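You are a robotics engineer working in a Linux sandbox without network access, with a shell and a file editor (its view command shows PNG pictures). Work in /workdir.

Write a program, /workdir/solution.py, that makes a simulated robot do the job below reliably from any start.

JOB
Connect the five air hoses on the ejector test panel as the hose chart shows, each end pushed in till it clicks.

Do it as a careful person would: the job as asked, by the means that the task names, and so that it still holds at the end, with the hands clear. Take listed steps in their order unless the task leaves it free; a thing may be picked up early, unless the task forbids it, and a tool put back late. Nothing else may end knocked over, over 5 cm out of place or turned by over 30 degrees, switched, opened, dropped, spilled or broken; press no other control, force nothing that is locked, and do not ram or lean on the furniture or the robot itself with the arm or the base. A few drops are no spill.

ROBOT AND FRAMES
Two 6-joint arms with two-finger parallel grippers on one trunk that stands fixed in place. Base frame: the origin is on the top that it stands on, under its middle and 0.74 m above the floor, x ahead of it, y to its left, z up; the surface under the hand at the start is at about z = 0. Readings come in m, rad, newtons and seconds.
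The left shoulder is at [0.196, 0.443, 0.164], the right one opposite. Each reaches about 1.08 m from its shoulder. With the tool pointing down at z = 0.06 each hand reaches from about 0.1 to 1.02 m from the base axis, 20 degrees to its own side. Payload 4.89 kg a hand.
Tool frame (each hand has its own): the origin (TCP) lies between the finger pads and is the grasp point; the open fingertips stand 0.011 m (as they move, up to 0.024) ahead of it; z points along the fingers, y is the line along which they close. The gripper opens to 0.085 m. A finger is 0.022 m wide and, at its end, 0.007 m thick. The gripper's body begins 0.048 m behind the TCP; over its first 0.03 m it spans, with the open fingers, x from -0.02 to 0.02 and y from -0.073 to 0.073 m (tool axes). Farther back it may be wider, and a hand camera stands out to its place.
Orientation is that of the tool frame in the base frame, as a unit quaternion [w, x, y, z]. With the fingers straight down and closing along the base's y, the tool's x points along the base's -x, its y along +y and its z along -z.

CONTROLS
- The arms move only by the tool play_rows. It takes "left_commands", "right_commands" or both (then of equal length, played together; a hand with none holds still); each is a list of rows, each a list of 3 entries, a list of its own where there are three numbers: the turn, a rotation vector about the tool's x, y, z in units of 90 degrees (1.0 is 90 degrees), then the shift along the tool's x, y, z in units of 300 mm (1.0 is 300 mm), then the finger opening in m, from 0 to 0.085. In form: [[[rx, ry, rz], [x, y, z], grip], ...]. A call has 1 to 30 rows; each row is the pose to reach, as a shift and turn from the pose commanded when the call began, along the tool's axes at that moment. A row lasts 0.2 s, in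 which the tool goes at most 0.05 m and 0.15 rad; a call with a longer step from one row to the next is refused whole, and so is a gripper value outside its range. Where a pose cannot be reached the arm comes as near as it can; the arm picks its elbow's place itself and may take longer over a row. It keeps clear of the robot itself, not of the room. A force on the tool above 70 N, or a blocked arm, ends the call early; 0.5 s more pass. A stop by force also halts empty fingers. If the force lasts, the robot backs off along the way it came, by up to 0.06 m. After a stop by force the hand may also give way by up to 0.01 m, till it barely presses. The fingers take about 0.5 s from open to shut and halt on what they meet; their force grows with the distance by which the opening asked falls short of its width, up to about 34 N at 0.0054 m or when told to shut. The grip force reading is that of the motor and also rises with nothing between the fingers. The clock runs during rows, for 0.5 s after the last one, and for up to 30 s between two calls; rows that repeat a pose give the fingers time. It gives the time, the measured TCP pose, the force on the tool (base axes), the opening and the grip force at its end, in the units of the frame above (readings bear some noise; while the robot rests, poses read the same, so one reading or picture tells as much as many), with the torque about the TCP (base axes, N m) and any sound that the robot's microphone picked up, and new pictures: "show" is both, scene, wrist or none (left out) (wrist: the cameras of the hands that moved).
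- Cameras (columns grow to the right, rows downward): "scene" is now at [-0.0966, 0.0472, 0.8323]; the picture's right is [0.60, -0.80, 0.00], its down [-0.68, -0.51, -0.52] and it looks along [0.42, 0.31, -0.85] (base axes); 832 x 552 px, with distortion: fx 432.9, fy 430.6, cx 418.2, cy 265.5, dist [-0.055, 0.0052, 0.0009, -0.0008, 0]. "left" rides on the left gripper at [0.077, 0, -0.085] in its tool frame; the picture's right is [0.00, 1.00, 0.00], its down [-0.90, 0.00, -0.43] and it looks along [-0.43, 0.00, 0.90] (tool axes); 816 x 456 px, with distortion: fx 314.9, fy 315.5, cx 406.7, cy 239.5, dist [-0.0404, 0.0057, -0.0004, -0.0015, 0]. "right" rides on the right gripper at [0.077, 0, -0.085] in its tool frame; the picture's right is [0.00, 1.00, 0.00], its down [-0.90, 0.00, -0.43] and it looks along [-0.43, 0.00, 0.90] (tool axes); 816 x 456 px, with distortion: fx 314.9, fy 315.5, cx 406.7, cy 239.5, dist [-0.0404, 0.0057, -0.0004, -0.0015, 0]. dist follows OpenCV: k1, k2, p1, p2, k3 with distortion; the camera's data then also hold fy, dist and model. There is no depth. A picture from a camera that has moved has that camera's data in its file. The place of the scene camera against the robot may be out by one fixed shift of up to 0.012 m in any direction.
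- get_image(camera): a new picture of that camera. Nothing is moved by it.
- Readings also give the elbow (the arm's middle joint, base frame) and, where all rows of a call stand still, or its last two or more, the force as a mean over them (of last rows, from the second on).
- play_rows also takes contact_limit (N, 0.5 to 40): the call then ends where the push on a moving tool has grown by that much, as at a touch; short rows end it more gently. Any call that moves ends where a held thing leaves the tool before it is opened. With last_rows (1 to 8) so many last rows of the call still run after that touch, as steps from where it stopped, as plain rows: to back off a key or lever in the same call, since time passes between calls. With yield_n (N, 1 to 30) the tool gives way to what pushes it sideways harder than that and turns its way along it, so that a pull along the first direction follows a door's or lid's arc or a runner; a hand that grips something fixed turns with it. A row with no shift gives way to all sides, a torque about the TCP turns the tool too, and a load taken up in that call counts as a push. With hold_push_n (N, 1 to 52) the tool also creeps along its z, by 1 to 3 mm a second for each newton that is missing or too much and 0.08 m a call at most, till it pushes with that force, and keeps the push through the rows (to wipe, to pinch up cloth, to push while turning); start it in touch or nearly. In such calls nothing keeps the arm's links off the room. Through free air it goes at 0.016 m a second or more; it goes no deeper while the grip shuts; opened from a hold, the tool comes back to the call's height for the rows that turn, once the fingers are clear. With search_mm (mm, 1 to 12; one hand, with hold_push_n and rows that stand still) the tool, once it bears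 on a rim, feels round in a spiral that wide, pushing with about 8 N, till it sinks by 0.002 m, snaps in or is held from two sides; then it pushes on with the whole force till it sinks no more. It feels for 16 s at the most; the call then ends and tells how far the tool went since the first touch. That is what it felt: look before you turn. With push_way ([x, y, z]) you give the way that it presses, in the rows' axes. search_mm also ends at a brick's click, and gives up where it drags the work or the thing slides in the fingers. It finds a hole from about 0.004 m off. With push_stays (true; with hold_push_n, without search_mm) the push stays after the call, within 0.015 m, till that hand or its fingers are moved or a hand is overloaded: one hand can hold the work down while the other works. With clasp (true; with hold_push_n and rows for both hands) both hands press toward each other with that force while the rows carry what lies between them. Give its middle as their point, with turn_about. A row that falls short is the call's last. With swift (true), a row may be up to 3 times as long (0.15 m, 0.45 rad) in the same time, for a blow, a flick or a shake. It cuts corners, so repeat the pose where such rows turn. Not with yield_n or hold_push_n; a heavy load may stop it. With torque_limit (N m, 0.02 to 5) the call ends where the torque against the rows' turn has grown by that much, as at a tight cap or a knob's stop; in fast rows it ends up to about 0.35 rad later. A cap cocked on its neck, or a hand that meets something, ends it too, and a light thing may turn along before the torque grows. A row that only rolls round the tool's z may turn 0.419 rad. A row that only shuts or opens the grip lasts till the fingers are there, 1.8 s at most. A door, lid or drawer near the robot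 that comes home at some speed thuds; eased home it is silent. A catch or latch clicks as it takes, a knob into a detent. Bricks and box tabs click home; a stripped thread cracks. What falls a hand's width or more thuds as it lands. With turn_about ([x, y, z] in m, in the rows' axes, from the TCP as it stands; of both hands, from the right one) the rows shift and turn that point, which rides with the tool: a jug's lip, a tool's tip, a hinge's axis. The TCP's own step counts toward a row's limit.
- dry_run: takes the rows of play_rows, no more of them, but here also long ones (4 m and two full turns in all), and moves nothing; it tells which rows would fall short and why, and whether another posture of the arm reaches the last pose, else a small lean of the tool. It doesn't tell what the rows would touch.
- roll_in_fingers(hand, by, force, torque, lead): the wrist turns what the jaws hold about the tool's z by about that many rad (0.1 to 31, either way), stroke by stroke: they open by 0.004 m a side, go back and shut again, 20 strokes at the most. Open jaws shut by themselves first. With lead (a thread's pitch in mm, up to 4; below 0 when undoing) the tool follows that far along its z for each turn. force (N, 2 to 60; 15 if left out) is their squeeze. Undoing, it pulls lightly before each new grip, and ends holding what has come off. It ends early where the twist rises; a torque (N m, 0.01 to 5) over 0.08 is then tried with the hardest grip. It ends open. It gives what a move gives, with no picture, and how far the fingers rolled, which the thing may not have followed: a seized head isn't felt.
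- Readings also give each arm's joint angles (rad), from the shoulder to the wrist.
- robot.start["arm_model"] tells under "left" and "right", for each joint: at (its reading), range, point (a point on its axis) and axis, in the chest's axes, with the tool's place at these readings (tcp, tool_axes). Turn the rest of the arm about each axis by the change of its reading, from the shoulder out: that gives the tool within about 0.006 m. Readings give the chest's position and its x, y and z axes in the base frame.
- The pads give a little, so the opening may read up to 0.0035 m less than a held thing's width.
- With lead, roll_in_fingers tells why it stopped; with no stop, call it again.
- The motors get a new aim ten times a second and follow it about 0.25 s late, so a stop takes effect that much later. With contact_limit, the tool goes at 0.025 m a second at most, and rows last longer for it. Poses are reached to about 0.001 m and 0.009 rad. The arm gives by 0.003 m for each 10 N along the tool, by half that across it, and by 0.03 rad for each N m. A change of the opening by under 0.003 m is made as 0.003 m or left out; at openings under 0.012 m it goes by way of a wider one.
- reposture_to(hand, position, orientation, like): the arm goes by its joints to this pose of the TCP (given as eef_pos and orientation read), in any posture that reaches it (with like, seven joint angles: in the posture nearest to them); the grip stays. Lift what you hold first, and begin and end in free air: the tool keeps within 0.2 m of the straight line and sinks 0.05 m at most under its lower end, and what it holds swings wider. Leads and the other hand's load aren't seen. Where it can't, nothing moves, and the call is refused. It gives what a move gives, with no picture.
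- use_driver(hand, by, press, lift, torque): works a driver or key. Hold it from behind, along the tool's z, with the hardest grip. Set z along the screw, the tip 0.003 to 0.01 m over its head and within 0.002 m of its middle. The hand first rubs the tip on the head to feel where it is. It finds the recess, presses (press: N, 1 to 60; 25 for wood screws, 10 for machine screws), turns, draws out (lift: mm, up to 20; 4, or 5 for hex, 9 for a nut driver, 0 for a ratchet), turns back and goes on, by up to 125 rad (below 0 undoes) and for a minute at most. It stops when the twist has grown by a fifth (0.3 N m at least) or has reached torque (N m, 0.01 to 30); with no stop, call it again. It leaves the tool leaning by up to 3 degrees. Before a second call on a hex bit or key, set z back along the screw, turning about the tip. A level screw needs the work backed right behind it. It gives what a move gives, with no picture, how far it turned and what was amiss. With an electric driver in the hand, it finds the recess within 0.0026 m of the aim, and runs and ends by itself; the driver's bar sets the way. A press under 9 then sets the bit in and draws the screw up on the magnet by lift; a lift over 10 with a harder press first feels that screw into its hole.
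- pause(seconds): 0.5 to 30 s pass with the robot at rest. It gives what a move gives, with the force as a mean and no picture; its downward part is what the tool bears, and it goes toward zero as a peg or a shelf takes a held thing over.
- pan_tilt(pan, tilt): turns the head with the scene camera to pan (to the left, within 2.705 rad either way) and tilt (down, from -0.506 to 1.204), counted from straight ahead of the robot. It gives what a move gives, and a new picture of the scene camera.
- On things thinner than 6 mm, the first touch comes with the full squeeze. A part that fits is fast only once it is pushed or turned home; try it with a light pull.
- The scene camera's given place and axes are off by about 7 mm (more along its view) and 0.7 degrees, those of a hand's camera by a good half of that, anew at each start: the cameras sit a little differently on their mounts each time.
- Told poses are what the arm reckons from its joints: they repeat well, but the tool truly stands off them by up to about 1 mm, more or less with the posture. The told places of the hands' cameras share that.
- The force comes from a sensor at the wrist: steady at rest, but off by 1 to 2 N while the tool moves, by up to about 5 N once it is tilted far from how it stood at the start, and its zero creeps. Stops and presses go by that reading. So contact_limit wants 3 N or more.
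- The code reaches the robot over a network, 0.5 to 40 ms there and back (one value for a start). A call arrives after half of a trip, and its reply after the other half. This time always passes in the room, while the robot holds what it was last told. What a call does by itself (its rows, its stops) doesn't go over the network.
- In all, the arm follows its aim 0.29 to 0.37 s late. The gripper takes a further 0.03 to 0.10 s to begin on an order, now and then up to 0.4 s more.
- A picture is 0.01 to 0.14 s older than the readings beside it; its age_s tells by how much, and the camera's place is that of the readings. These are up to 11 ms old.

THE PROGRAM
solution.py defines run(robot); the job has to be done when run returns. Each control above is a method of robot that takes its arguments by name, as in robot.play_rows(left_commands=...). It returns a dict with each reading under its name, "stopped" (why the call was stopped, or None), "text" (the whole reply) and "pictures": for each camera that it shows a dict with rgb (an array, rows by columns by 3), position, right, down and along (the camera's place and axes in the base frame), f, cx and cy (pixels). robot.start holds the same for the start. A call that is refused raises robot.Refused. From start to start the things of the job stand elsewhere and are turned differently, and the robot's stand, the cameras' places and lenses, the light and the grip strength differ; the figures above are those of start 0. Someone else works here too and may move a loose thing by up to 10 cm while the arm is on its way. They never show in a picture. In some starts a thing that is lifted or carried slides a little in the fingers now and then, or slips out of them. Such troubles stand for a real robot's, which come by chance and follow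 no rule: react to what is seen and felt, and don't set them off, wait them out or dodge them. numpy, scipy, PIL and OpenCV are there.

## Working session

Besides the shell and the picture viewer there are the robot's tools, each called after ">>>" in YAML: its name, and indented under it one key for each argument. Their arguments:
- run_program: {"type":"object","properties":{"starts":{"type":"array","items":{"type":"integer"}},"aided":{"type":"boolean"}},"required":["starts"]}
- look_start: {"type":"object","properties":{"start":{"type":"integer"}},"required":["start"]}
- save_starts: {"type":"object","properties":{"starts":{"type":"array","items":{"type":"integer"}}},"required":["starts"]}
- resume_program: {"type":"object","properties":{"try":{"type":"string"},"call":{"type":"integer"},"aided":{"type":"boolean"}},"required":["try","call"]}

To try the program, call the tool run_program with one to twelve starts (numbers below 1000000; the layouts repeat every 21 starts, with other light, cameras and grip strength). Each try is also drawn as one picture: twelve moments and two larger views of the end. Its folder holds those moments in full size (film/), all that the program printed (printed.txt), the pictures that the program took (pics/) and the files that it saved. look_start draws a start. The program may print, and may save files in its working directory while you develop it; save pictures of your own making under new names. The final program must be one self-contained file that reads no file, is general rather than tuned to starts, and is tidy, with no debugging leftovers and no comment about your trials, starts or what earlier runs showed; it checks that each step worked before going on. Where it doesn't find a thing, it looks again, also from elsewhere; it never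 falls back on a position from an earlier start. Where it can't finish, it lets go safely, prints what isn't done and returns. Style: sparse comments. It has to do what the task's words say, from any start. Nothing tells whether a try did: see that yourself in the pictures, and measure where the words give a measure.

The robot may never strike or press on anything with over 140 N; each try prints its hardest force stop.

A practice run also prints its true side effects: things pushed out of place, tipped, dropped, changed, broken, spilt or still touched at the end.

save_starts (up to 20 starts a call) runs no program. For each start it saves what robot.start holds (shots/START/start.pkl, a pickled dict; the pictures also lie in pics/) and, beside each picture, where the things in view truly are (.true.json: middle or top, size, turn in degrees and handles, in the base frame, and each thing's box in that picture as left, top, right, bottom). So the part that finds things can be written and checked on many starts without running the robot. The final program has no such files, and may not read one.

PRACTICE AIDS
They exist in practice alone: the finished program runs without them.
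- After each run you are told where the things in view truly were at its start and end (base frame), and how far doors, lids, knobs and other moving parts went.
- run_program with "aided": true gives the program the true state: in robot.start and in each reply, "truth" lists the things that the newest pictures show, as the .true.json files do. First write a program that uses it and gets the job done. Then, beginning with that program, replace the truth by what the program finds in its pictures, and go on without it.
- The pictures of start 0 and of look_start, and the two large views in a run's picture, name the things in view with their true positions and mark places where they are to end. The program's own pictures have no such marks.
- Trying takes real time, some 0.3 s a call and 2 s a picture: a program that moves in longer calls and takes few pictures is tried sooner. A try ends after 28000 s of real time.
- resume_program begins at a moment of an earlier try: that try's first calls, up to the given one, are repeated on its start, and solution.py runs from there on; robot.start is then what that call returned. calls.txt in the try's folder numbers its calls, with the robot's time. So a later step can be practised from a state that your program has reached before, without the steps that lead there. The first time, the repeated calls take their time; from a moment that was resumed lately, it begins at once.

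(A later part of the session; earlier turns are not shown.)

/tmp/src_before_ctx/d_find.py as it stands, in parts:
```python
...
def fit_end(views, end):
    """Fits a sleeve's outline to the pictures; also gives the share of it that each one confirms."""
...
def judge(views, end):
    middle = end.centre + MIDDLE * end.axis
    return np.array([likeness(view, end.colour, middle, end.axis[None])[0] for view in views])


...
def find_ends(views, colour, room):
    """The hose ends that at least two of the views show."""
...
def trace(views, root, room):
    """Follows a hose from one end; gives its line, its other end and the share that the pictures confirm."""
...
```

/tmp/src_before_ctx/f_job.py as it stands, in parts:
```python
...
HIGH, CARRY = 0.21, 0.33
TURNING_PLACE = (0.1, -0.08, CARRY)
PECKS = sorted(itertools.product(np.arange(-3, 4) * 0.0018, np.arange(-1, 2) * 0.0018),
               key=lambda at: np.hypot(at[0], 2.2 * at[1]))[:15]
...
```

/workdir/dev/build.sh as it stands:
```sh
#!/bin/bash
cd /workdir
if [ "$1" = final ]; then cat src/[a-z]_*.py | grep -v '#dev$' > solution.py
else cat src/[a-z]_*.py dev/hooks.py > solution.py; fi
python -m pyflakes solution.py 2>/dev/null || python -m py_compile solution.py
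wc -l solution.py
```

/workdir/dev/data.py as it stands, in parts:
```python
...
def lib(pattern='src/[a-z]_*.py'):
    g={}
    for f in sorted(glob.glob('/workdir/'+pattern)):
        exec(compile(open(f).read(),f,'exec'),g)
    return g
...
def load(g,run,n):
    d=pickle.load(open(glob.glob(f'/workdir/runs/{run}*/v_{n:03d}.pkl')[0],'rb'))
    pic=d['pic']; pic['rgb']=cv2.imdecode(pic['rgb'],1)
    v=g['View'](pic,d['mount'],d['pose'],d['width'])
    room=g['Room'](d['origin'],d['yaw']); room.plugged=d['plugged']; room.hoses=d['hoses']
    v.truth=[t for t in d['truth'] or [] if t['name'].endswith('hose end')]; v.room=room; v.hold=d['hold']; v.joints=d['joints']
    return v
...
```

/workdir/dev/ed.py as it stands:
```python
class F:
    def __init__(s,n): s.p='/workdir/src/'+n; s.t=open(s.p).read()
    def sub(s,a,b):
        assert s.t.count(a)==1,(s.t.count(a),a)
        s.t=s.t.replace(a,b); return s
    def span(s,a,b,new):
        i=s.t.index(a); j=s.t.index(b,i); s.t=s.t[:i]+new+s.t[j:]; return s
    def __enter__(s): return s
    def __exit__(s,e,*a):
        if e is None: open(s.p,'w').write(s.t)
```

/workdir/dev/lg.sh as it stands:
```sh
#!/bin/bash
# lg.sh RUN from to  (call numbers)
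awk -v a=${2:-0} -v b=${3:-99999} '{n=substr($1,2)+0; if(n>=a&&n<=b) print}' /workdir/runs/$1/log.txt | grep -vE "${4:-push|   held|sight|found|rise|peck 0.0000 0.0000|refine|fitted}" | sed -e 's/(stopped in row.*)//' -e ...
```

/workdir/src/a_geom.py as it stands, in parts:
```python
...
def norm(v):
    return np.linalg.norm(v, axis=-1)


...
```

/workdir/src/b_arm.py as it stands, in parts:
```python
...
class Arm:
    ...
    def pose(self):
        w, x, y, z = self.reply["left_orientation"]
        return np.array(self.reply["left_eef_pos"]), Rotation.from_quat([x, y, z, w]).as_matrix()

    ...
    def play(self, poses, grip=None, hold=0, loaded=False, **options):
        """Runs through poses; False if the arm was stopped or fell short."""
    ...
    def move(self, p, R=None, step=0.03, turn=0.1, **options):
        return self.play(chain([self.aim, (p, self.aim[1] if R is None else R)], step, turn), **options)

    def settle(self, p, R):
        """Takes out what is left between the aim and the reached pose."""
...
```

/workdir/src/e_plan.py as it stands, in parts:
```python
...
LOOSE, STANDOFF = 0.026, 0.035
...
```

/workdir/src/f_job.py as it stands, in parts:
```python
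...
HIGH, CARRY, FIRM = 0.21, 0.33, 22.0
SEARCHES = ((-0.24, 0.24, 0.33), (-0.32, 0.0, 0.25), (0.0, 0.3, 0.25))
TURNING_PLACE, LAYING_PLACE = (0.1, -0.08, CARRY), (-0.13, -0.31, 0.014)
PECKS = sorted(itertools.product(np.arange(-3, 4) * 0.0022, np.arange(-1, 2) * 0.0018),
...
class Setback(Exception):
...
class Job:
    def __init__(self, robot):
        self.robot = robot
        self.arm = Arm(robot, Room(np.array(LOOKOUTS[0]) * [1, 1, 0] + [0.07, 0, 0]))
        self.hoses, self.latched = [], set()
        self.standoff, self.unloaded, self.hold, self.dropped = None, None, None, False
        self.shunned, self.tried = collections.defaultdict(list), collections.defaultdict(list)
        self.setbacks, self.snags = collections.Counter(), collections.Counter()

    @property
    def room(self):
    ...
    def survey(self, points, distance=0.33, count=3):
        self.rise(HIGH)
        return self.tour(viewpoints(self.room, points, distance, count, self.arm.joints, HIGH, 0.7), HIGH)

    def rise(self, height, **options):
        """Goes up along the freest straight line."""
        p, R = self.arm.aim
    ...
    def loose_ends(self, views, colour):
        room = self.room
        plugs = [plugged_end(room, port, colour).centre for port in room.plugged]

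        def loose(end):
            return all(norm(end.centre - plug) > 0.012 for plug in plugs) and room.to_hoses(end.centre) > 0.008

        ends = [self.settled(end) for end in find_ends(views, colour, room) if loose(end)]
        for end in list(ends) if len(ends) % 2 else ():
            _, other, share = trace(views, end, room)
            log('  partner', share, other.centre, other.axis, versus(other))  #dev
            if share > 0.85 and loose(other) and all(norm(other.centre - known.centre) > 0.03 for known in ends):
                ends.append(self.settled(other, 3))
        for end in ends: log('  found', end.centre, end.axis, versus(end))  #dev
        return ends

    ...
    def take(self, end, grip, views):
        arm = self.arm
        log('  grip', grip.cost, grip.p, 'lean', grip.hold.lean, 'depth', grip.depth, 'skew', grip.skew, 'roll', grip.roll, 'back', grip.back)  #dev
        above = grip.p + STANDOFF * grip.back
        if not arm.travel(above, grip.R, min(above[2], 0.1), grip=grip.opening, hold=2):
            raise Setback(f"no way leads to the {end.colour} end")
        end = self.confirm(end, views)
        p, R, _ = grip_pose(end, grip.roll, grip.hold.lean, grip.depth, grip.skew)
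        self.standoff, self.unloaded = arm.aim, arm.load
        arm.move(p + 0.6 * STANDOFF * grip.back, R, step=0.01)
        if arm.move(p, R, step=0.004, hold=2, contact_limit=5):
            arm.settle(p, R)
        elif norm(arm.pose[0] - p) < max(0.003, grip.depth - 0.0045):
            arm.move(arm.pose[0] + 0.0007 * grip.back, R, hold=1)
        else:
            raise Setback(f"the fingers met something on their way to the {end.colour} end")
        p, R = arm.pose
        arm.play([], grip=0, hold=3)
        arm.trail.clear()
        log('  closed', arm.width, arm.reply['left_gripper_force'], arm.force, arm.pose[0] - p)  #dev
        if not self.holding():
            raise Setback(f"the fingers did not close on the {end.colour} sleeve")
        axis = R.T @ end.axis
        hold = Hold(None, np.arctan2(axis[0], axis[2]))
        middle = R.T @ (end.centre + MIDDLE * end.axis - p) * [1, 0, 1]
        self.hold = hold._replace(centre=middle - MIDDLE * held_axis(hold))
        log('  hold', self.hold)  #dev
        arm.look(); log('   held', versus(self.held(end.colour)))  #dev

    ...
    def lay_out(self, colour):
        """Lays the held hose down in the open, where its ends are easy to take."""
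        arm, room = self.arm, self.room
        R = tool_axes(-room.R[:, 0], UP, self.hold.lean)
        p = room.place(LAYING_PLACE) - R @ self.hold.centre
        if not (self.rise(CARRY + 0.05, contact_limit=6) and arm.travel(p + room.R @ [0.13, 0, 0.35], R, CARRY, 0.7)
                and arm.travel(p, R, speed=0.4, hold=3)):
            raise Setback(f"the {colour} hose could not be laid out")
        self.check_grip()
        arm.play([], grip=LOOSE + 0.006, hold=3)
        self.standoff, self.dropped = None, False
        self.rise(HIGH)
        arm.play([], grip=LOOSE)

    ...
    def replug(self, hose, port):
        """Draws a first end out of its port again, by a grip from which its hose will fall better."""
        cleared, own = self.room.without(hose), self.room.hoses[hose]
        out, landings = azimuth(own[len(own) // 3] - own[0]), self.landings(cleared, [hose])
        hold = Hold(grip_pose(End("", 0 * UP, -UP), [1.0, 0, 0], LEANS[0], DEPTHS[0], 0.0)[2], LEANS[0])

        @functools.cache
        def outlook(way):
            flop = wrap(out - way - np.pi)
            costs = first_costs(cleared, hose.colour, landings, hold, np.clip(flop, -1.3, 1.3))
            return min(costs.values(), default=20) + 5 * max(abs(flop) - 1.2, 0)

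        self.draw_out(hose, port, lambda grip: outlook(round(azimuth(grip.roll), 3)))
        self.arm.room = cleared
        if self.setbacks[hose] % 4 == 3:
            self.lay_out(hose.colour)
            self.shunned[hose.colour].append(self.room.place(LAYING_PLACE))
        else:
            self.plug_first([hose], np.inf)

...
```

```bash
cd /workdir; dev/lg.sh 042_start127 0 900 "push|sight|rise|peck 0.0000 0.0000|fitted|carry|refine|held|inspect" 175 | grep -v "rock" | head -150
```

```text
[10 20s p5] ROOM [-0.0004 -0.0026 -0.0041 -0.0017  0.0022 -0.0037] [ 0.3706  0.4022 -0.0001] 0.0024
[12 23s p6] CHART ((blue, (1A, LEFT OUT)), (blue, (2A, RIGHT OUT)), (yellow, (1B, LEFT BACK)), (yellow, (2B, RIGHT BACK)), (black, (P, AIR)))
[13 25s p6] STEP (yellow, (1B, LEFT BACK)) None None 0
[19 38s p9]   found [0.4765 0.6553 0.0064] [ 0.9836 -0.1803 -0.    ] err [1.5 0.3 0.4] yaw -10/-101.0 tilt 90.0/90
[19 38s p9]   found [0.2141 0.7154 0.0064] [-0.9634  0.2681 -0.    ] err [ 0.1 -0.6 -0.6] yaw 164/-110.0 tilt 90.0/89
[24 49s p11]   grip 0.5700 [0.4587 0.6587 0.0235] lean 0.6100 depth 0.0057 skew 0.0000 roll [0.     0.0002 1.    ] back [0.     0.0002 1.    ]
[26 52s p12]   standoff [0.4767 0.6553 0.006 ] [ 0.9824 -0.1864 -0.0103] (0.9815, 1.0000, 1.0000) err [ 1.7  0.3 -0. ] yaw -11/-101.0 tilt 89.4/90
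[31 60s p12]   closed 0.0127 34.9000 [ 0.11 -0.64 -1.18] [ 0.      0.     -0.0001]
[31 60s p12]   hold ([-0.0036  0.      0.0246], 0.6063)
[33 61s p13] FORCED lay_out
[40 94s p13] STEP (yellow, (1B, LEFT BACK)) None None 0
[53 128s p19]   partner 1.0000 [0.4184 0.0918 0.004 ] [ 0.9682 -0.2495 -0.0187] err [ 1.4  2.8 -3. ] yaw -14/-109.0 tilt 88.9/90
[53 128s p19]   partner 0.9259 [0.253  0.1446 0.0006] [-0.9501  0.3114  0.0161] no truth
[53 128s p19]   partner 0.9630 [0.51   0.0853 0.0076] [ 0.9985  0.0049 -0.0553] err [-0.   3.3  0.6] yaw 0/-76.0 tilt 86.8/86
[53 128s p19]   found [0.1649 0.1789 0.0064] [-0.9487  0.3161  0.    ] err [-0.1 -1.1 -0.6] yaw 162/-109.0 tilt 90.0/90
[53 128s p19]   found [0.5122 0.0815 0.007 ] [ 0.9954 -0.0613 -0.0736] err [ 2.2 -0.5 -0. ] yaw -4/-76.0 tilt 85.8/86
[53 128s p19]   found [0.2423 0.0902 0.0064] [-1.      0.0006 -0.    ] err [ 0.3 -0.8 -0.6] yaw 180/-92.0 tilt 90.0/90
[53 128s p19]   found [0.4184 0.0918 0.0064] [ 0.9684 -0.2496 -0.    ] err [ 1.4  2.8 -0.6] yaw -14/-109.0 tilt 90.0/90
[53 128s p19]   found [0.253  0.1446 0.0067] [-0.9501  0.3114  0.0161] no truth
[57 137s p21]   grip 0.5700 [0.2601 0.0906 0.0235] lean 0.6100 depth 0.0057 skew 0.0000 roll [0. 0. 1.] back [0. 0. 1.]
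[59 140s p22]   standoff [0.2419 0.0908 0.0058] [-1.      0.0056 -0.0023] (1.0000, 0.9259, 1.0000) err [-0.1 -0.2 -1.2] yaw 180/-92.0 tilt 89.9/90
[61 144s p22]       !! stopped in row 8 (left hand): the force on th () [0.2592 0.0913 0.0226] F [-0.6   0.31  3.05] M [0.03 0.02 0.01]
[63 146s p22]   closed 0.0127 34.5000 [-0.14 -0.46  0.69] [0.     0.     0.0001]
[63 146s p22]   hold ([-0.0037  0.      0.0242], 0.6149)
[72 177s p25]   flop -74.0000 now None None best (1B, 16) 0.5772
[78 188s p27]   flop -70.0000 now (1B, 16) 0.5649 best (1B, 16) 0.5649
[82 194s p29]   seat 1B way -20.0000 mouth-port [ 0.226   0.5566 -0.2659]
[97 215s p29] SETBACK the yellow end did not click in 1B
[98 216s p29] STEP (yellow, (1B, LEFT BACK)) 1B False 1
[102 221s p31]   grip 0.2557 [0.2799 0.4166 0.0874] lean 0.6100 depth 0.0095 skew 0.0000 roll [ 0.7071 -0.7071  0.    ] back [ 0.7071 -0.7071  0.    ]
[104 223s p32]   standoff [0.2714 0.4278 0.0728] [-0.0404 -0.0838 -0.9957] (1.0000, 0.9811, 1.0000) err [ 0.4 -0.2 -1.2] yaw -116/-9.0 tilt 5.3/5
[107 228s p32]   closed 0.0127 34.5000 [0.44 0.52 1.51] [-0.0001 -0.0001  0.0001]
[107 228s p32]   hold ([-0.0005  0.      0.0228], 0.6145)
[109 230s p33]     draw -0.0049 [0.699  4.1034 0.6689] 0.0127 set()
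[110 233s p33]     draw 0.0120 [-0.3586 -0.6011 -0.4724] 0.0127 set()
[114 236s p35]   seat 1B way -48.2898 mouth-port [0.4403 0.3924 0.    ]
[129 255s p35]       !! None (heard: snap) [0.2794 0.4159 0.0869] F [ 1.05  0.66 11.21] M [-0.09  0.05  0.05]
[133 261s p35] STEP (yellow, (1B, LEFT BACK)) 1B True 1
[139 268s p38]   traced 1.0000 [0.2973 0.5873 0.0142] [ 0.1703  0.4876 -0.8563] err [ 4.3  1.3 -1.8] yaw 71/-8.0 tilt 31.1/31
[139 268s p38]   plan second 0.5753 out 81.4952 0.1615
[144 281s p40]   plan second 0.5709 out 81.5951 0.1622
[144 281s p40]   grip 0.1797 [0.2947 0.5888 0.0385] lean 0.6100 depth 0.0095 skew 0.0000 roll [0.1451 0.8579 0.493 ] back [0.1451 0.8579 0.493 ]
[146 284s p41]   standoff [0.2942 0.5865 0.0152] [ 0.0781  0.4833 -0.8719] (1.0000, 0.9615, 1.0000) err [ 1.2  0.5 -0.8] yaw 81/-8.0 tilt 29.3/31
[149 288s p41]   closed 0.0127 35.3000 [0.34 0.65 0.59] [0.     0.0001 0.    ]
[149 288s p41]   hold ([-0.0002  0.      0.0229], 0.6128)
[156 297s p44]   seat LEFT BACK way 100.0000 mouth-port [0.349  0.4127 0.0711]
[183 337s p44] SETBACK the yellow end did not click in LEFT BACK
[184 338s p44] STEP (yellow, (1B, LEFT BACK)) LEFT BACK False 2
[193 358s p48]   grip 0.1916 [0.2867 0.5304 0.0814] lean 0.6100 depth 0.0095 skew 0.0000 roll [ 0.866 -0.5    0.   ] back [ 0.866 -0.5    0.   ]
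[195 364s p49]   standoff [0.2761 0.5414 0.0708] [-0.0181 -0.2229 -0.9747] (0.8235, 0.8654, 0.9811) err [ 1.1 -0.6 -1.2] yaw -95/-3.0 tilt 12.9/13
[198 369s p49]   closed 0.0127 34.6000 [ 0.91 -0.34  0.78] [ 0.     -0.0001  0.    ]
[198 369s p49]   hold ([-0.0001  0.      0.0225], 0.6093)
[200 372s p50]     draw -0.0006 [ 0.0257 -0.1613 -0.1255] 0.0127 set()
[201 375s p50]     draw 0.0120 [-0.0843 -0.6713 -0.5755] 0.0127 set()
[205 377s p52]   seat LEFT BACK way -36.5408 mouth-port [0.4771 0.5    0.0041]
[223 400s p52]       !! None (heard: snap) [0.2864 0.5286 0.0803] F [ 3.44  0.74 14.63] M [-0.02  0.09  0.04]
[227 407s p52] STEP (yellow, (2B, RIGHT BACK)) None None 0
[233 419s p55]   found [0.1646 0.179  0.0064] [-0.9467  0.3222  0.    ] err [-0.4 -1.  -0.6] yaw 161/-110.0 tilt 90.0/90
[233 419s p55]   found [0.4185 0.0882 0.0064] [ 0.944 -0.33  -0.   ] err [ 1.5 -0.8 -0.6] yaw -19/-110.0 tilt 90.0/90
[237 426s p57]   grip 0.5700 [0.1819 0.1739 0.0235] lean 0.6100 depth 0.0057 skew 0.0000 roll [0.0001 0.0003 1.    ] back [0.0001 0.0003 1.    ]
[239 428s p58]   standoff [0.1645 0.1801 0.0064] [-0.9439  0.3294 -0.0239] (0.9815, 0.9444, 0.9818) err [-0.5  0.1 -0.6] yaw 161/-110.0 tilt 88.6/90
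[244 436s p58]   closed 0.0127 34.8000 [-0.15  1.02  1.29] [0. 0. 0.]
[244 436s p58]   hold ([-0.0032  0.      0.0257], 0.6163)
[252 464s p61]   flop -52.0000 now None None best (RIGHT BACK, 4) 1.1945
[258 476s p63]   flop -54.0000 now (RIGHT BACK, 4) 1.2022 best (RIGHT BACK, 4) 1.2022
[262 482s p65]   seat RIGHT BACK way -140.0000 mouth-port [-0.0775  0.4638 -0.2541]
[271 493s p65]     peck -0.0022 0.0000
[291 519s p65]       !! None (heard: snap) [0.2635 0.2582 0.0842] F [ 1.23  1.05 -0.35] M [-0.22  0.12 -0.06]
[295 525s p65] STEP (yellow, (2B, RIGHT BACK)) RIGHT BACK True 0
[301 532s p68]   traced 1.0000 [0.4509 0.2251 0.0143] [ 0.5498 -0.1859 -0.8144] err [ 2.9 -1.9 -1.7] yaw -19/-148.0 tilt 35.5/33
[301 532s p68]   plan second 1.8906 out -13.2545 0.1775
[305 539s p70]   plan second 1.8645 out -13.2668 0.1778
[305 539s p70]   grip 0.2686 [0.4444 0.2178 0.0361] lean 0.6100 depth 0.0095 skew 0.0000 roll [ 0.3756 -0.845   0.3807] back [ 0.3756 -0.845   0.3807]
[307 541s p71]   standoff [0.449  0.2262 0.0151] [ 0.5153 -0.1486 -0.844 ] (1.0000, 1.0000, 0.9091) err [ 1.  -0.8 -0.9] yaw -16/-148.0 tilt 32.4/33
[312 549s p71]   closed 0.0127 34.8000 [0.26 1.07 1.4 ] [-0.0001 -0.0002  0.    ]
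[312 549s p71]   hold ([0.0004 0.     0.0229], 0.6068)
[322 567s p74]   seat 2B way 0.0000 mouth-port [-0.0637  0.4591  0.018 ]
[336 585s p74]       !! None (heard: snap) [0.2835 0.3783 0.0875] F [0.08 2.41 9.94] M [-0.1   0.2   0.11]
[346 600s p77]   traced 1.0000 [0.2773 0.2686 0.0589] [ 0.1785  0.0373 -0.9832] err [ 3.3  0.6 -5.1] yaw 12/-53.0 tilt 10.5/4
[346 600s p77]   arc [-1.381   0.0104  1.3253]
[346 600s p77] STEP (blue, (1A, LEFT OUT)) None None 0
[353 620s p80]   partner 0.9630 [0.1601 0.7321 0.0092] [-0.7777  0.6261  0.0572] err [2.1 1.1 3.2] yaw 141/-126.0 tilt 93.3/90
[353 620s p80]   found [0.3869 0.5895 0.0064] [ 0.8854 -0.4648  0.    ] err [ 0.9 -0.5  0.4] yaw -28/-117.0 tilt 90.0/90
[353 620s p80]   found [0.1601 0.7321 0.0064] [-0.779   0.6271  0.    ] err [2.1 1.1 0.4] yaw 141/-126.0 tilt 90.0/90
[358 632s p82]   grip 0.8500 [0.1701 0.7219 0.0267] lean 0.9600 depth 0.0057 skew 0.0000 roll [0.0003 0.0005 1.    ] back [0.0003 0.0005 1.    ]
[360 634s p83]   standoff [0.1577 0.7308 0.0059] [-0.8181  0.5749 -0.0115] (0.9811, 1.0000, 0.8889) err [-0.3 -0.2 -0.1] yaw 145/-126.0 tilt 89.3/90
[365 642s p83]   closed 0.0127 34.3000 [0.2  1.02 1.92] [ 0.      0.     -0.0001]
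[365 642s p83]   hold ([0.0011 0.     0.025 ], 0.9555)
[373 671s p86]   flop 0.0000 now None None best (RIGHT OUT, 24) 3.3479
[379 683s p88]   flop -2.0000 now (RIGHT OUT, 24) 3.4208 best (RIGHT OUT, 6) 3.0782
[383 689s p90]   seat RIGHT OUT way 60.0000 mouth-port [-0.4619 -0.172  -0.053 ]
[397 707s p90]       !! None (heard: snap) [0.3545 0.2843 0.0793] F [0.76 0.28 8.77] M [-0.23  0.24  0.02]
[401 714s p90] STEP (blue, (2A, RIGHT OUT)) RIGHT OUT True 0
[401 714s p90] FORCED replug
[401 714s p90] STEP (blue, (2A, RIGHT OUT)) RIGHT OUT True 2
[405 723s p92]   grip 0.1916 [0.3587 0.2706 0.0814] lean 0.6100 depth 0.0095 skew 0.0000 roll [0.9659 0.2588 0.    ] back [0.9659 0.2588 0.    ]
[407 726s p93]   standoff [0.3453 0.2672 0.0631] [ 0.0171  0.0216 -0.9996] (1.0000, 1.0000, 0.9455) err [ 0.3  0.2 -0.9] yaw 52/96.0 tilt 1.6/2
[411 732s p93]   closed 0.0127 35.1000 [0.02 1.44 0.6 ] [0.     0.0001 0.0001]
[411 732s p93]   hold ([-0.      0.      0.0229], 0.6159)
[413 734s p94]     draw -0.0087 [-1.17   -0.5211 -0.5207] 0.0127 {'snap'}
[414 737s p94]       !! None (heard: pop) [0.3582 0.2706 0.1023] F [ 0.05  0.73 -0.17] M [-0.11  0.02  0.09]
[414 737s p94]     draw 0.0120 [-0.4307 -0.0676 -0.672 ] 0.0127 {'snap', 'pop'}
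[421 769s p94] STEP (blue, (1A, LEFT OUT)) None None 0
[434 802s p100]   found [0.6341 0.1284 0.0064] [ 0.999   0.0452 -0.    ] err [ 1.1  0.4 -0.6] yaw 3/-88.0 tilt 90.0/90
[434 802s p100]   found [0.3647 0.1191 0.0064] [-0.9995 -0.0302  0.    ] err [-0.3 -0.9 -0.6] yaw -178/-89.0 tilt 90.0/90
[438 810s p102]   grip 0.5700 [0.383  0.1196 0.0235] lean 0.6100 depth 0.0057 skew 0.0000 roll [ 0. -0.  1.] back [ 0. -0.  1.]
[440 812s p103]   standoff [0.3647 0.1191 0.0062] [-0.9996 -0.0248 -0.0131] (1.0000, 0.9630, 1.0000) err [-0.3 -0.9 -0.8] yaw -179/-89.0 tilt 89.3/90
[443 818s p103]   closed 0.0127 34.5000 [0.24 0.53 1.02] [-0.0001  0.     -0.0001]
[443 818s p103]   hold ([-0.0038  0.      0.0248], 0.6059)
[445 818s p104] FORCED lay_out
[451 846s p104] STEP (blue, (1A, LEFT OUT)) None None 0
[464 879s p110]   partner 1.0000 [0.2451 0.0909 0.0108] [-0.9407  0.3062  0.1458] err [2.1 3.9 3.8] yaw 162/-101.0 tilt 98.4/90
[464 879s p110]   found [0.5103 0.1039 0.0064] [ 0.9961  0.088  -0.    ] err [ 1.3 -0.1 -0.6] yaw 5/-86.0 tilt 90.0/90
[464 879s p110]   found [0.2451 0.0909 0.0064] [-0.9509  0.3096  0.    ] err [ 2.1  3.9 -0.6] yaw 162/-101.0 tilt 90.0/90
[468 888s p112]   grip 1.8335 [0.4933 0.1028 0.0254] lean 0.7850 depth 0.0057 skew 0.0000 roll [ 0.     -0.0001  1.    ] back [ 0.     -0.0001  1.    ]
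[470 891s p113]   standoff [0.5104 0.1043 0.0058] [ 0.9962  0.0865 -0.014 ] (1.0000, 0.9808, 0.9818) err [ 1.4  0.3 -1.2] yaw 5/-86.0 tilt 89.2/90
[472 894s p113]       !! stopped in row 5 (left hand): the force on th () [0.4917 0.1038 0.0364] F [0.6 1.4 2.4] M [-0.16  0.06 -0.08]
[472 894s p113] SETBACK the fingers met something on their way to the blue end
[475 898s p113] STEP (blue, (1A, LEFT OUT)) None None 1
[489 936s p119]   partner 0.9259 [0.2444 0.0902 0.0097] [-0.9532  0.2767  0.1221] err [1.4 3.2 2.7] yaw 164/-101.0 tilt 97.0/90
[489 936s p119]   found [0.5104 0.1039 0.0064] [ 0.9965  0.0835 -0.    ] err [ 1.4 -0.1 -0.6] yaw 5/-86.0 tilt 90.0/90
[489 936s p119]   found [0.2444 0.0902 0.0064] [-0.9604  0.2788  0.    ] err [ 1.4  3.2 -0.6] yaw 164/-101.0 tilt 90.0/90
[493 944s p121]   grip 1.6483 [0.2609 0.083  0.0235] lean 0.6100 depth 0.0057 skew 0.0000 roll [0.     0.0002 1.    ] back [0.     0.0002 1.    ]
[495 947s p122]   standoff [0.2428 0.0867 0.0071] [-0.979   0.2014 -0.033 ] (1.0000, 0.8519, 1.0000) err [-0.2 -0.3  0.1] yaw 168/-101.0 tilt 88.1/90
[497 949s p122]       !! stopped in row 5 (left hand): the force on th () [0.2607 0.0831 0.035 ] F [-0.1  0.8  2.8] M [-0.12 -0.1   0.13]
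[497 949s p122] SETBACK the fingers met something on their way to the blue end
[500 954s p122] STEP (blue, (1A, LEFT OUT)) None None 2
[512 986s p128]   found [0.5122 0.083  0.0064] [ 0.9998 -0.0223 -0.    ] err [  3.2 -21.   -0.6] yaw -1/-86.0 tilt 90.0/90
[512 986s p128]   found [0.5099 0.104  0.0064] [ 0.9963  0.0858 -0.    ] err [ 0.9  0.  -0.6] yaw 5/-86.0 tilt 90.0/90
[517 999s p130]   grip 1.8470 [0.4953 0.084  0.0254] lean 0.7850 depth 0.0057 skew 0.0000 roll [0. 0. 1.] back [0. 0. 1.]
[519 1002s p131]   standoff [0.5126 0.0834 0.0065] [ 0.9987 -0.037  -0.0358] (1.0000, 0.9455, 0.9636) err [  3.6 -20.6  -0.5] yaw -2/-86.0 tilt 87.9/90
[521 1004s p131]       !! stopped in row 6 (left hand): the force on th () [0.4957 0.0829 0.0364] F [0.8 0.  1.8] M [-0.05  0.07 -0.03]
[521 1004s p131] SETBACK the fingers met something on their way to the blue end
[532 1023s p135] STEP (blue, (1A, LEFT OUT)) None None 3
[545 1056s p141]   partner 0.9259 [0.2449 0.0902 0.0096] [-0.9511  0.2815  0.1274] err [1.9 3.2 2.6] yaw 164/-102.0 tilt 97.3/90
[545 1056s p141]   found [0.5105 0.1038 0.0064] [ 0.9962  0.0867 -0.    ] err [ 1.5 -0.2 -0.6] yaw 5/-87.0 tilt 90.0/89
[545 1056s p141]   found [0.2449 0.0902 0.0064] [-0.9589  0.2838  0.    ] err [ 1.9  3.2 -0.6] yaw 164/-102.0 tilt 90.0/90
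[549 1065s p143]   grip 1.8340 [0.4932 0.1028 0.0254] lean 0.7850 depth 0.0057 skew 0.0000 roll [ 0.     -0.0001  1.    ] back [ 0.     -0.0001  1.    ]
[551 1068s p144]   standoff [0.5105 0.1044 0.0058] [ 0.9958  0.0868 -0.0288] (1.0000, 1.0000, 0.9818) err [ 1.5  0.4 -1.2] yaw 5/-87.0 tilt 88.3/89
[553 1071s p144]       !! stopped in row 6 (left hand): the force on th () [0.4935 0.1033 0.0365] F [0.6 0.7 1.3] M [-0.1   0.06 -0.05]
[553 1071s p144] SETBACK the fingers met something on their way to the blue end
[564 1092s p148] STEP (blue, (1A, LEFT OUT)) None None 4
[578 1130s p154]   found [0.5104 0.1039 0.0064] [ 0.996   0.0891 -0.    ] err [ 1.4 -0.1 -0.6] yaw 5/-87.0 tilt 90.0/89
[578 1130s p154]   found [0.5128 0.0827 0.0064] [ 0.9994 -0.0336 -0.    ] err [  3.8 -21.3  -0.6] yaw -2/-87.0 tilt 90.0/89
[582 1138s p156]   grip 1.6741 [0.4976 0.0838 0.0267] lean 0.9600 depth 0.0057 skew 0.0000 roll [0. 0. 1.] back [0. 0. 1.]
[584 1140s p157]   standoff [0.513  0.0831 0.0059] [ 0.9986 -0.0377 -0.0358] (1.0000, 0.9818, 1.0000) err [  4.  -20.9  -1.1] yaw -2/-87.0 tilt 87.9/89
[586 1143s p157]       !! stopped in row 6 (left hand): the force on th () [0.4977 0.083  0.0379] F [ 0.4 -0.2  1.6] M [-0.03  0.12 -0.01]
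[586 1143s p157] SETBACK the fingers met something on their way to the blue end
[597 1161s p161] STEP (blue, (1A, LEFT OUT)) None None 5
[609 1184s p167]   partner 1.0000 [0.2452 0.0892 0.007 ] [-0.9848  0.1632 -0.0601] err [2.2 2.2 0. ] yaw 171/-102.0 tilt 86.6/90
```

View /workdir/runs/042_start127/film.png

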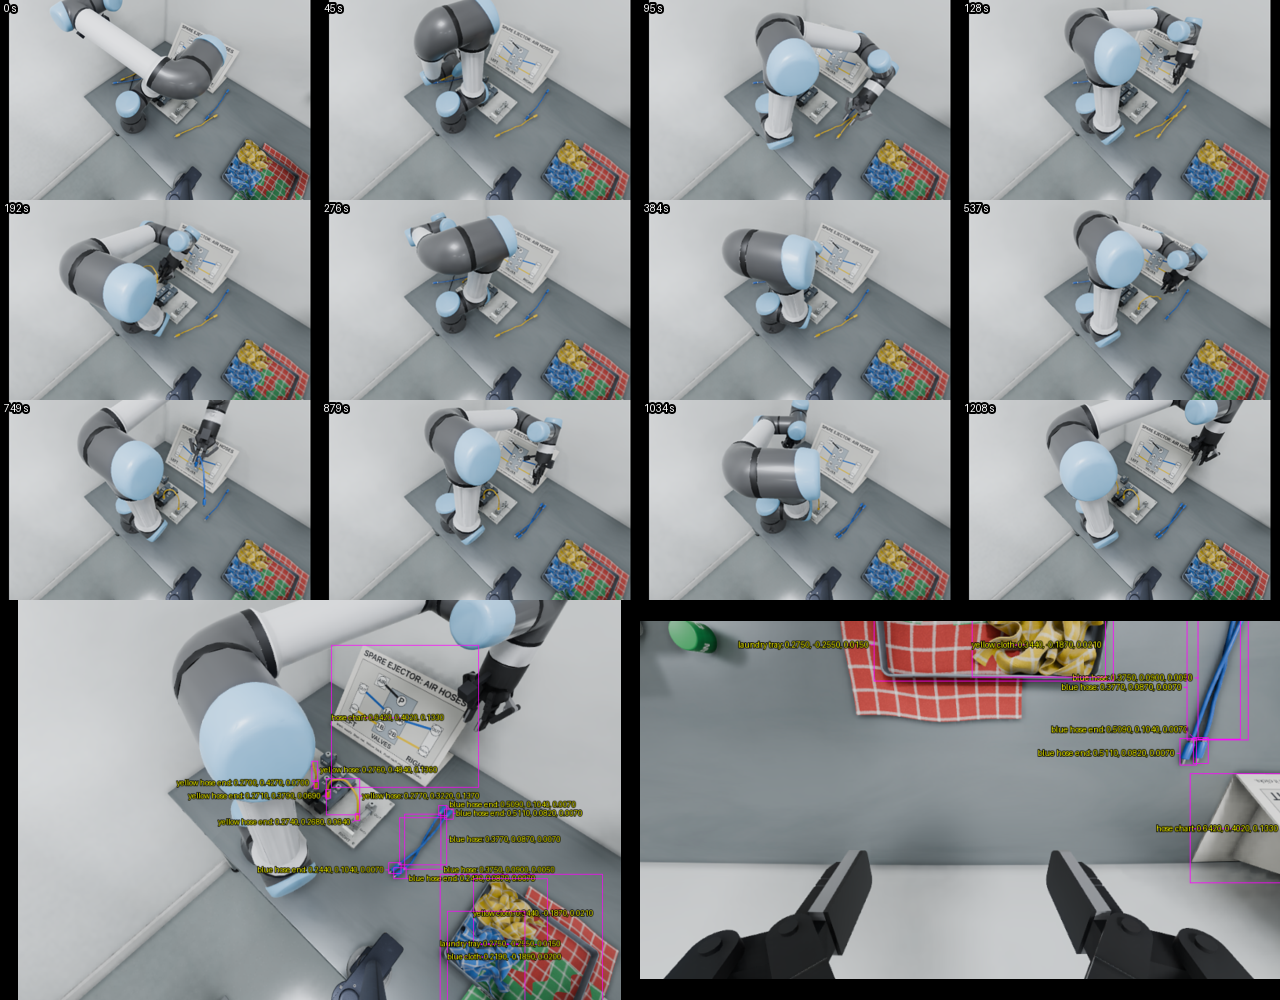

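```bash
cd /workdir/dev; cat > t43.py <<'E'
from data import *
g=lib('src/[a-e]_*.py'); globals().update(g)
np.set_printoptions(precision=3,suppress=True,linewidth=190)
for run,ns,colour in (('042',(17,18,19),'yellow'),('042',(78,79,80),'blue'),('042',(108,109,110),'blue'),('031_start106',(92,93,94),'blue'),('031_start106',(92,93,94),'black')):
    vs=[load(g,run,n) for n in ns]; room=vs[0].room
    for e in find_ends(vs,colour,room):
        _,o,s=trace(vs,e,room); f,sh=fit_end(vs,fit_end(vs,o)[0])
        print(run,e.centre,'->',o.centre,round(s,2),judge(vs,o),np.round(sh,2),judge(vs,f),f.centre)
E
python t43.py; ./lg.sh 042_start127 156 183 "xxx" 120 | grep -E "rock|push"; ./lg.sh 042_start127 271 292 "xxx" 120 | grep -E "rock|push"
```

```text
042 [0.165 0.179 0.006] -> [0.418 0.092 0.003] 1.0 [0.738 0.238 0.328] [0.62 0.85 0.81] [0.805 0.253 0.601] [0.418 0.089 0.007]
042 [0.512 0.081 0.007] -> [0.253 0.145 0.   ] 0.93 [0.268 0.181 0.235] [0. 0. 0.] [0.206 0.17  0.209] [0.253 0.145 0.002]
042 [0.242 0.09  0.006] -> [0.51  0.085 0.007] 1.0 [0.694 0.571 0.927] [0.85 0.96 1.  ] [0.969 0.564 0.786] [0.511 0.082 0.007]
042 [0.387 0.59  0.006] -> [0.16  0.732 0.01 ] 0.93 [0.453 0.662   nan] [1.   1.   0.16] [0.755 0.575   nan] [0.158 0.73  0.005]
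042 [0.51  0.104 0.007] -> [0.245 0.091 0.011] 1.0 [0.411 0.38  0.606] [0.74 0.   0.9 ] [0.278 0.314 0.522] [0.248 0.09  0.014]
031_start106 [0.385 0.589 0.007] -> [0.159 0.732 0.01 ] 0.93 [0.45  0.643   nan] [0.95 1.   0.  ] [0.474 0.529   nan] [0.157 0.729 0.005]
031_start106 [0.345 0.536 0.063] -> [0.26 0.38 0.12] 0.33 [  nan   nan 0.509] [0.  0.  0.5] [   nan    nan -0.058] [0.26  0.377 0.125]
031_start106 [0.378 0.724 0.006] -> [0.152 0.582 0.011] 0.96 [0.824 0.641   nan] [0.75 1.   0.56] [0.952 0.736   nan] [0.149 0.582 0.007]
031_start106 [0.149 0.582 0.007] -> [0.378 0.722 0.006] 0.96 [0.892 0.927 0.825] [0.98 0.95 1.  ] [0.922 0.937 0.911] [0.378 0.724 0.006]
[160 302s p44]      push [-0.3025  0.1869  1.2295] [ 0.17  0.13 -0.08] set()
[161 304s p44]      push [-0.4025 -0.1131 -0.2705] [-0.2609 -1.9206  2.2851] set()
[162 305s p44]      push [-0.5025 -0.5131 -0.9705] [ 0.0797 -1.331   3.0453] set()
[163 306s p44]      push [-0.3025 -0.4131 -1.9705] [ 0.2097 -1.291   4.9853] set()
[164 308s p44]      push [-0.5025 -0.4131 -2.6705] [ 0.1797 -1.642   6.7904] set()
[165 309s p44]      push [-0.4025 -0.4131 -3.0705] [-2.1109 -0.6006 10.1851] set()
[166 310s p44]      push [-0.7025 -0.2131 -4.1705] [ 1.0701 -1.5121 10.5114] set()
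[167 311s p44]      push [-0.6025 -0.3131 -4.1705] [-0.1298 -0.2417 10.9073] set()
[168 312s p44]      push [-0.6025 -0.2131 -4.6705] [-0.4898 -0.3817 13.3173] set()
[170 315s p44]      rock -0.0800 [-0.0584  0.5294 -0.5442] [-0.5278 -2.5998 11.6793] set()
[172 319s p44]      rock 0.0800 [ 0.0175 -0.6543 -0.1988] [-0.661  -3.3471 11.529 ] set()
[174 322s p44]      rock -0.1600 [-0.0179  0.6534  0.3323] [-0.2418 -0.724  12.0664] set()
[176 326s p44]      rock 0.1600 [ 0.1852 -0.3581 -0.66  ] [-0.5898 -2.6528 10.8527] set()
[177 328s p44]      rock 0.1600 [ 0.0852 -0.3581 -0.66  ] [ 0.9411 -1.8032 13.7311] set()
[179 331s p44]      rock 0.0000 [0.0194 0.3554 0.208 ] [-0.1416 -3.2333 14.8303] set()
[275 498s p65]      push [0.5939 0.1074 0.9721] [ 0.14  0.08 -0.09] set()
[276 499s p65]      push [ 0.2939  0.1074 -0.1279] [ 0.1103 -0.0702 -0.1812] set()
[277 501s p65]      push [ 0.4939  0.5074 -0.9279] [-0.15    1.0575  1.4855] set()
[278 502s p65]      push [ 0.0939  0.4074 -2.0279] [-0.17    0.6475  3.1255] set()
[279 503s p65]      push [ 0.2939  0.4074 -2.8279] [-0.6194  0.7531  4.3549] set()
[280 504s p65]      push [ 0.2939  0.6074 -3.4279] [-1.5895  1.0959  7.8077] set()
[281 506s p65]      push [ 0.0939  0.8074 -3.6279] [ 0.7012 -0.5414  8.8943] set()
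[282 507s p65]      push [-0.0061  0.7074 -5.0279] [-1.139   0.9264 10.1011] set()
[283 508s p65]      push [-0.1061  0.8074 -5.3279] [ 0.1115 -0.3632 11.5044] set()
[285 511s p65]      rock -0.0800 [-0.1234 -0.5335  0.1236] [ 0.8567 -0.9725  9.4964] set()
[286 512s p65]      rock -0.0800 [-0.1234 -0.7335  0.1236] [-2.3832  1.1987 13.4101] set()
[287 513s p65]      rock -0.0800 [-0.2234 -0.6335 -0.0764] [-0.6927 -0.3209 15.6235] set()
[288 515s p65]      rock -0.0800 [-0.4234 -0.3335 -0.4764] [-0.9825 -0.1127 18.2739] set()
[289 516s p65]      rock -0.0800 [-0.5234 -0.3335 -0.8764] [-1.5621  0.2521 21.5689] set()
[290 517s p65]      rock -0.0800 [-0.5234 -0.3335 -0.9764] [-1.6119  0.4604 22.5593] set()
```

```bash
cd /workdir/dev; cat > /tmp/e3.py <<'E'
from ed import F
with F('f_job.py') as f:
    f.sub('''            if share > 0.85 and loose(other) and all(norm(other.centre - known.centre) > 0.03 for known in ends):
''','''            if (share > 0.85 and (judge(views, other) > 0.3).sum() >= 2 and loose(other)
                    and all(norm(other.centre - known.centre) > 0.012 for known in ends)):
''')
    f.span('''        arm.move(p + 0.6 * STANDOFF * grip.back, R, step=0.01)
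''','''        p, R = arm.pose
        arm.play([], grip=0, hold=3)''','''        for opening in (grip.opening, grip.opening - 0.009):
            arm.move(p + 0.6 * STANDOFF * grip.back, R, step=0.01)
            if opening != arm.grip:
                arm.play([], grip=opening, hold=2)
            if arm.move(p, R, step=0.004, hold=2, contact_limit=5):
                arm.settle(p, R)
                break
            if norm(arm.pose[0] - p) < max(0.003, grip.depth - 0.0045):
                arm.move(arm.pose[0] + 0.0007 * grip.back, R, hold=1)
                break
        else:
            raise Setback(f"the fingers met something on their way to the {end.colour} end")
''')
    f.sub("TURNING_PLACE, LAYING_PLACE = (0.1, -0.08, CARRY), (-0.13, -0.31, 0.014)","TURNING_PLACE = (0.1, -0.08, CARRY)\nLAYING_PLACES = ((-0.13, -0.31, 0.014), (-0.07, -0.39, 0.014), (-0.1, -0.24, 0.014))")
    f.sub('''        """Lays the held hose down in the open, where its ends are easy to take."""
        arm, room = self.arm, self.room
''','''        """Lays the held hose down in the open, where its ends are easy to take; gives the held end's place."""
        arm, room = self.arm, self.room
        place = room.place(next(self.laying_places))
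''')
    f.sub("p = room.place(LAYING_PLACE) - R @ self.hold.centre","p = place - R @ self.hold.centre")
    f.sub('''        self.rise(HIGH)
        arm.play([], grip=LOOSE)

    def draw_out''','''        self.rise(HIGH)
        arm.play([], grip=LOOSE)
        return place

    def draw_out''')
    f.sub('''            self.lay_out(hose.colour)
            self.shunned[hose.colour].append(self.room.place(LAYING_PLACE))
''','''            self.shunned[hose.colour].append(self.lay_out(hose.colour))
''')
    f.sub('''        self.setbacks, self.snags = collections.Counter(), collections.Counter()
''','''        self.setbacks, self.snags = collections.Counter(), collections.Counter()
        self.laying_places = itertools.cycle(LAYING_PLACES)
''')
E
PYTHONPATH=. python /tmp/e3.py; cd ..; dev/build.sh
```

```text
1893 solution.py
```

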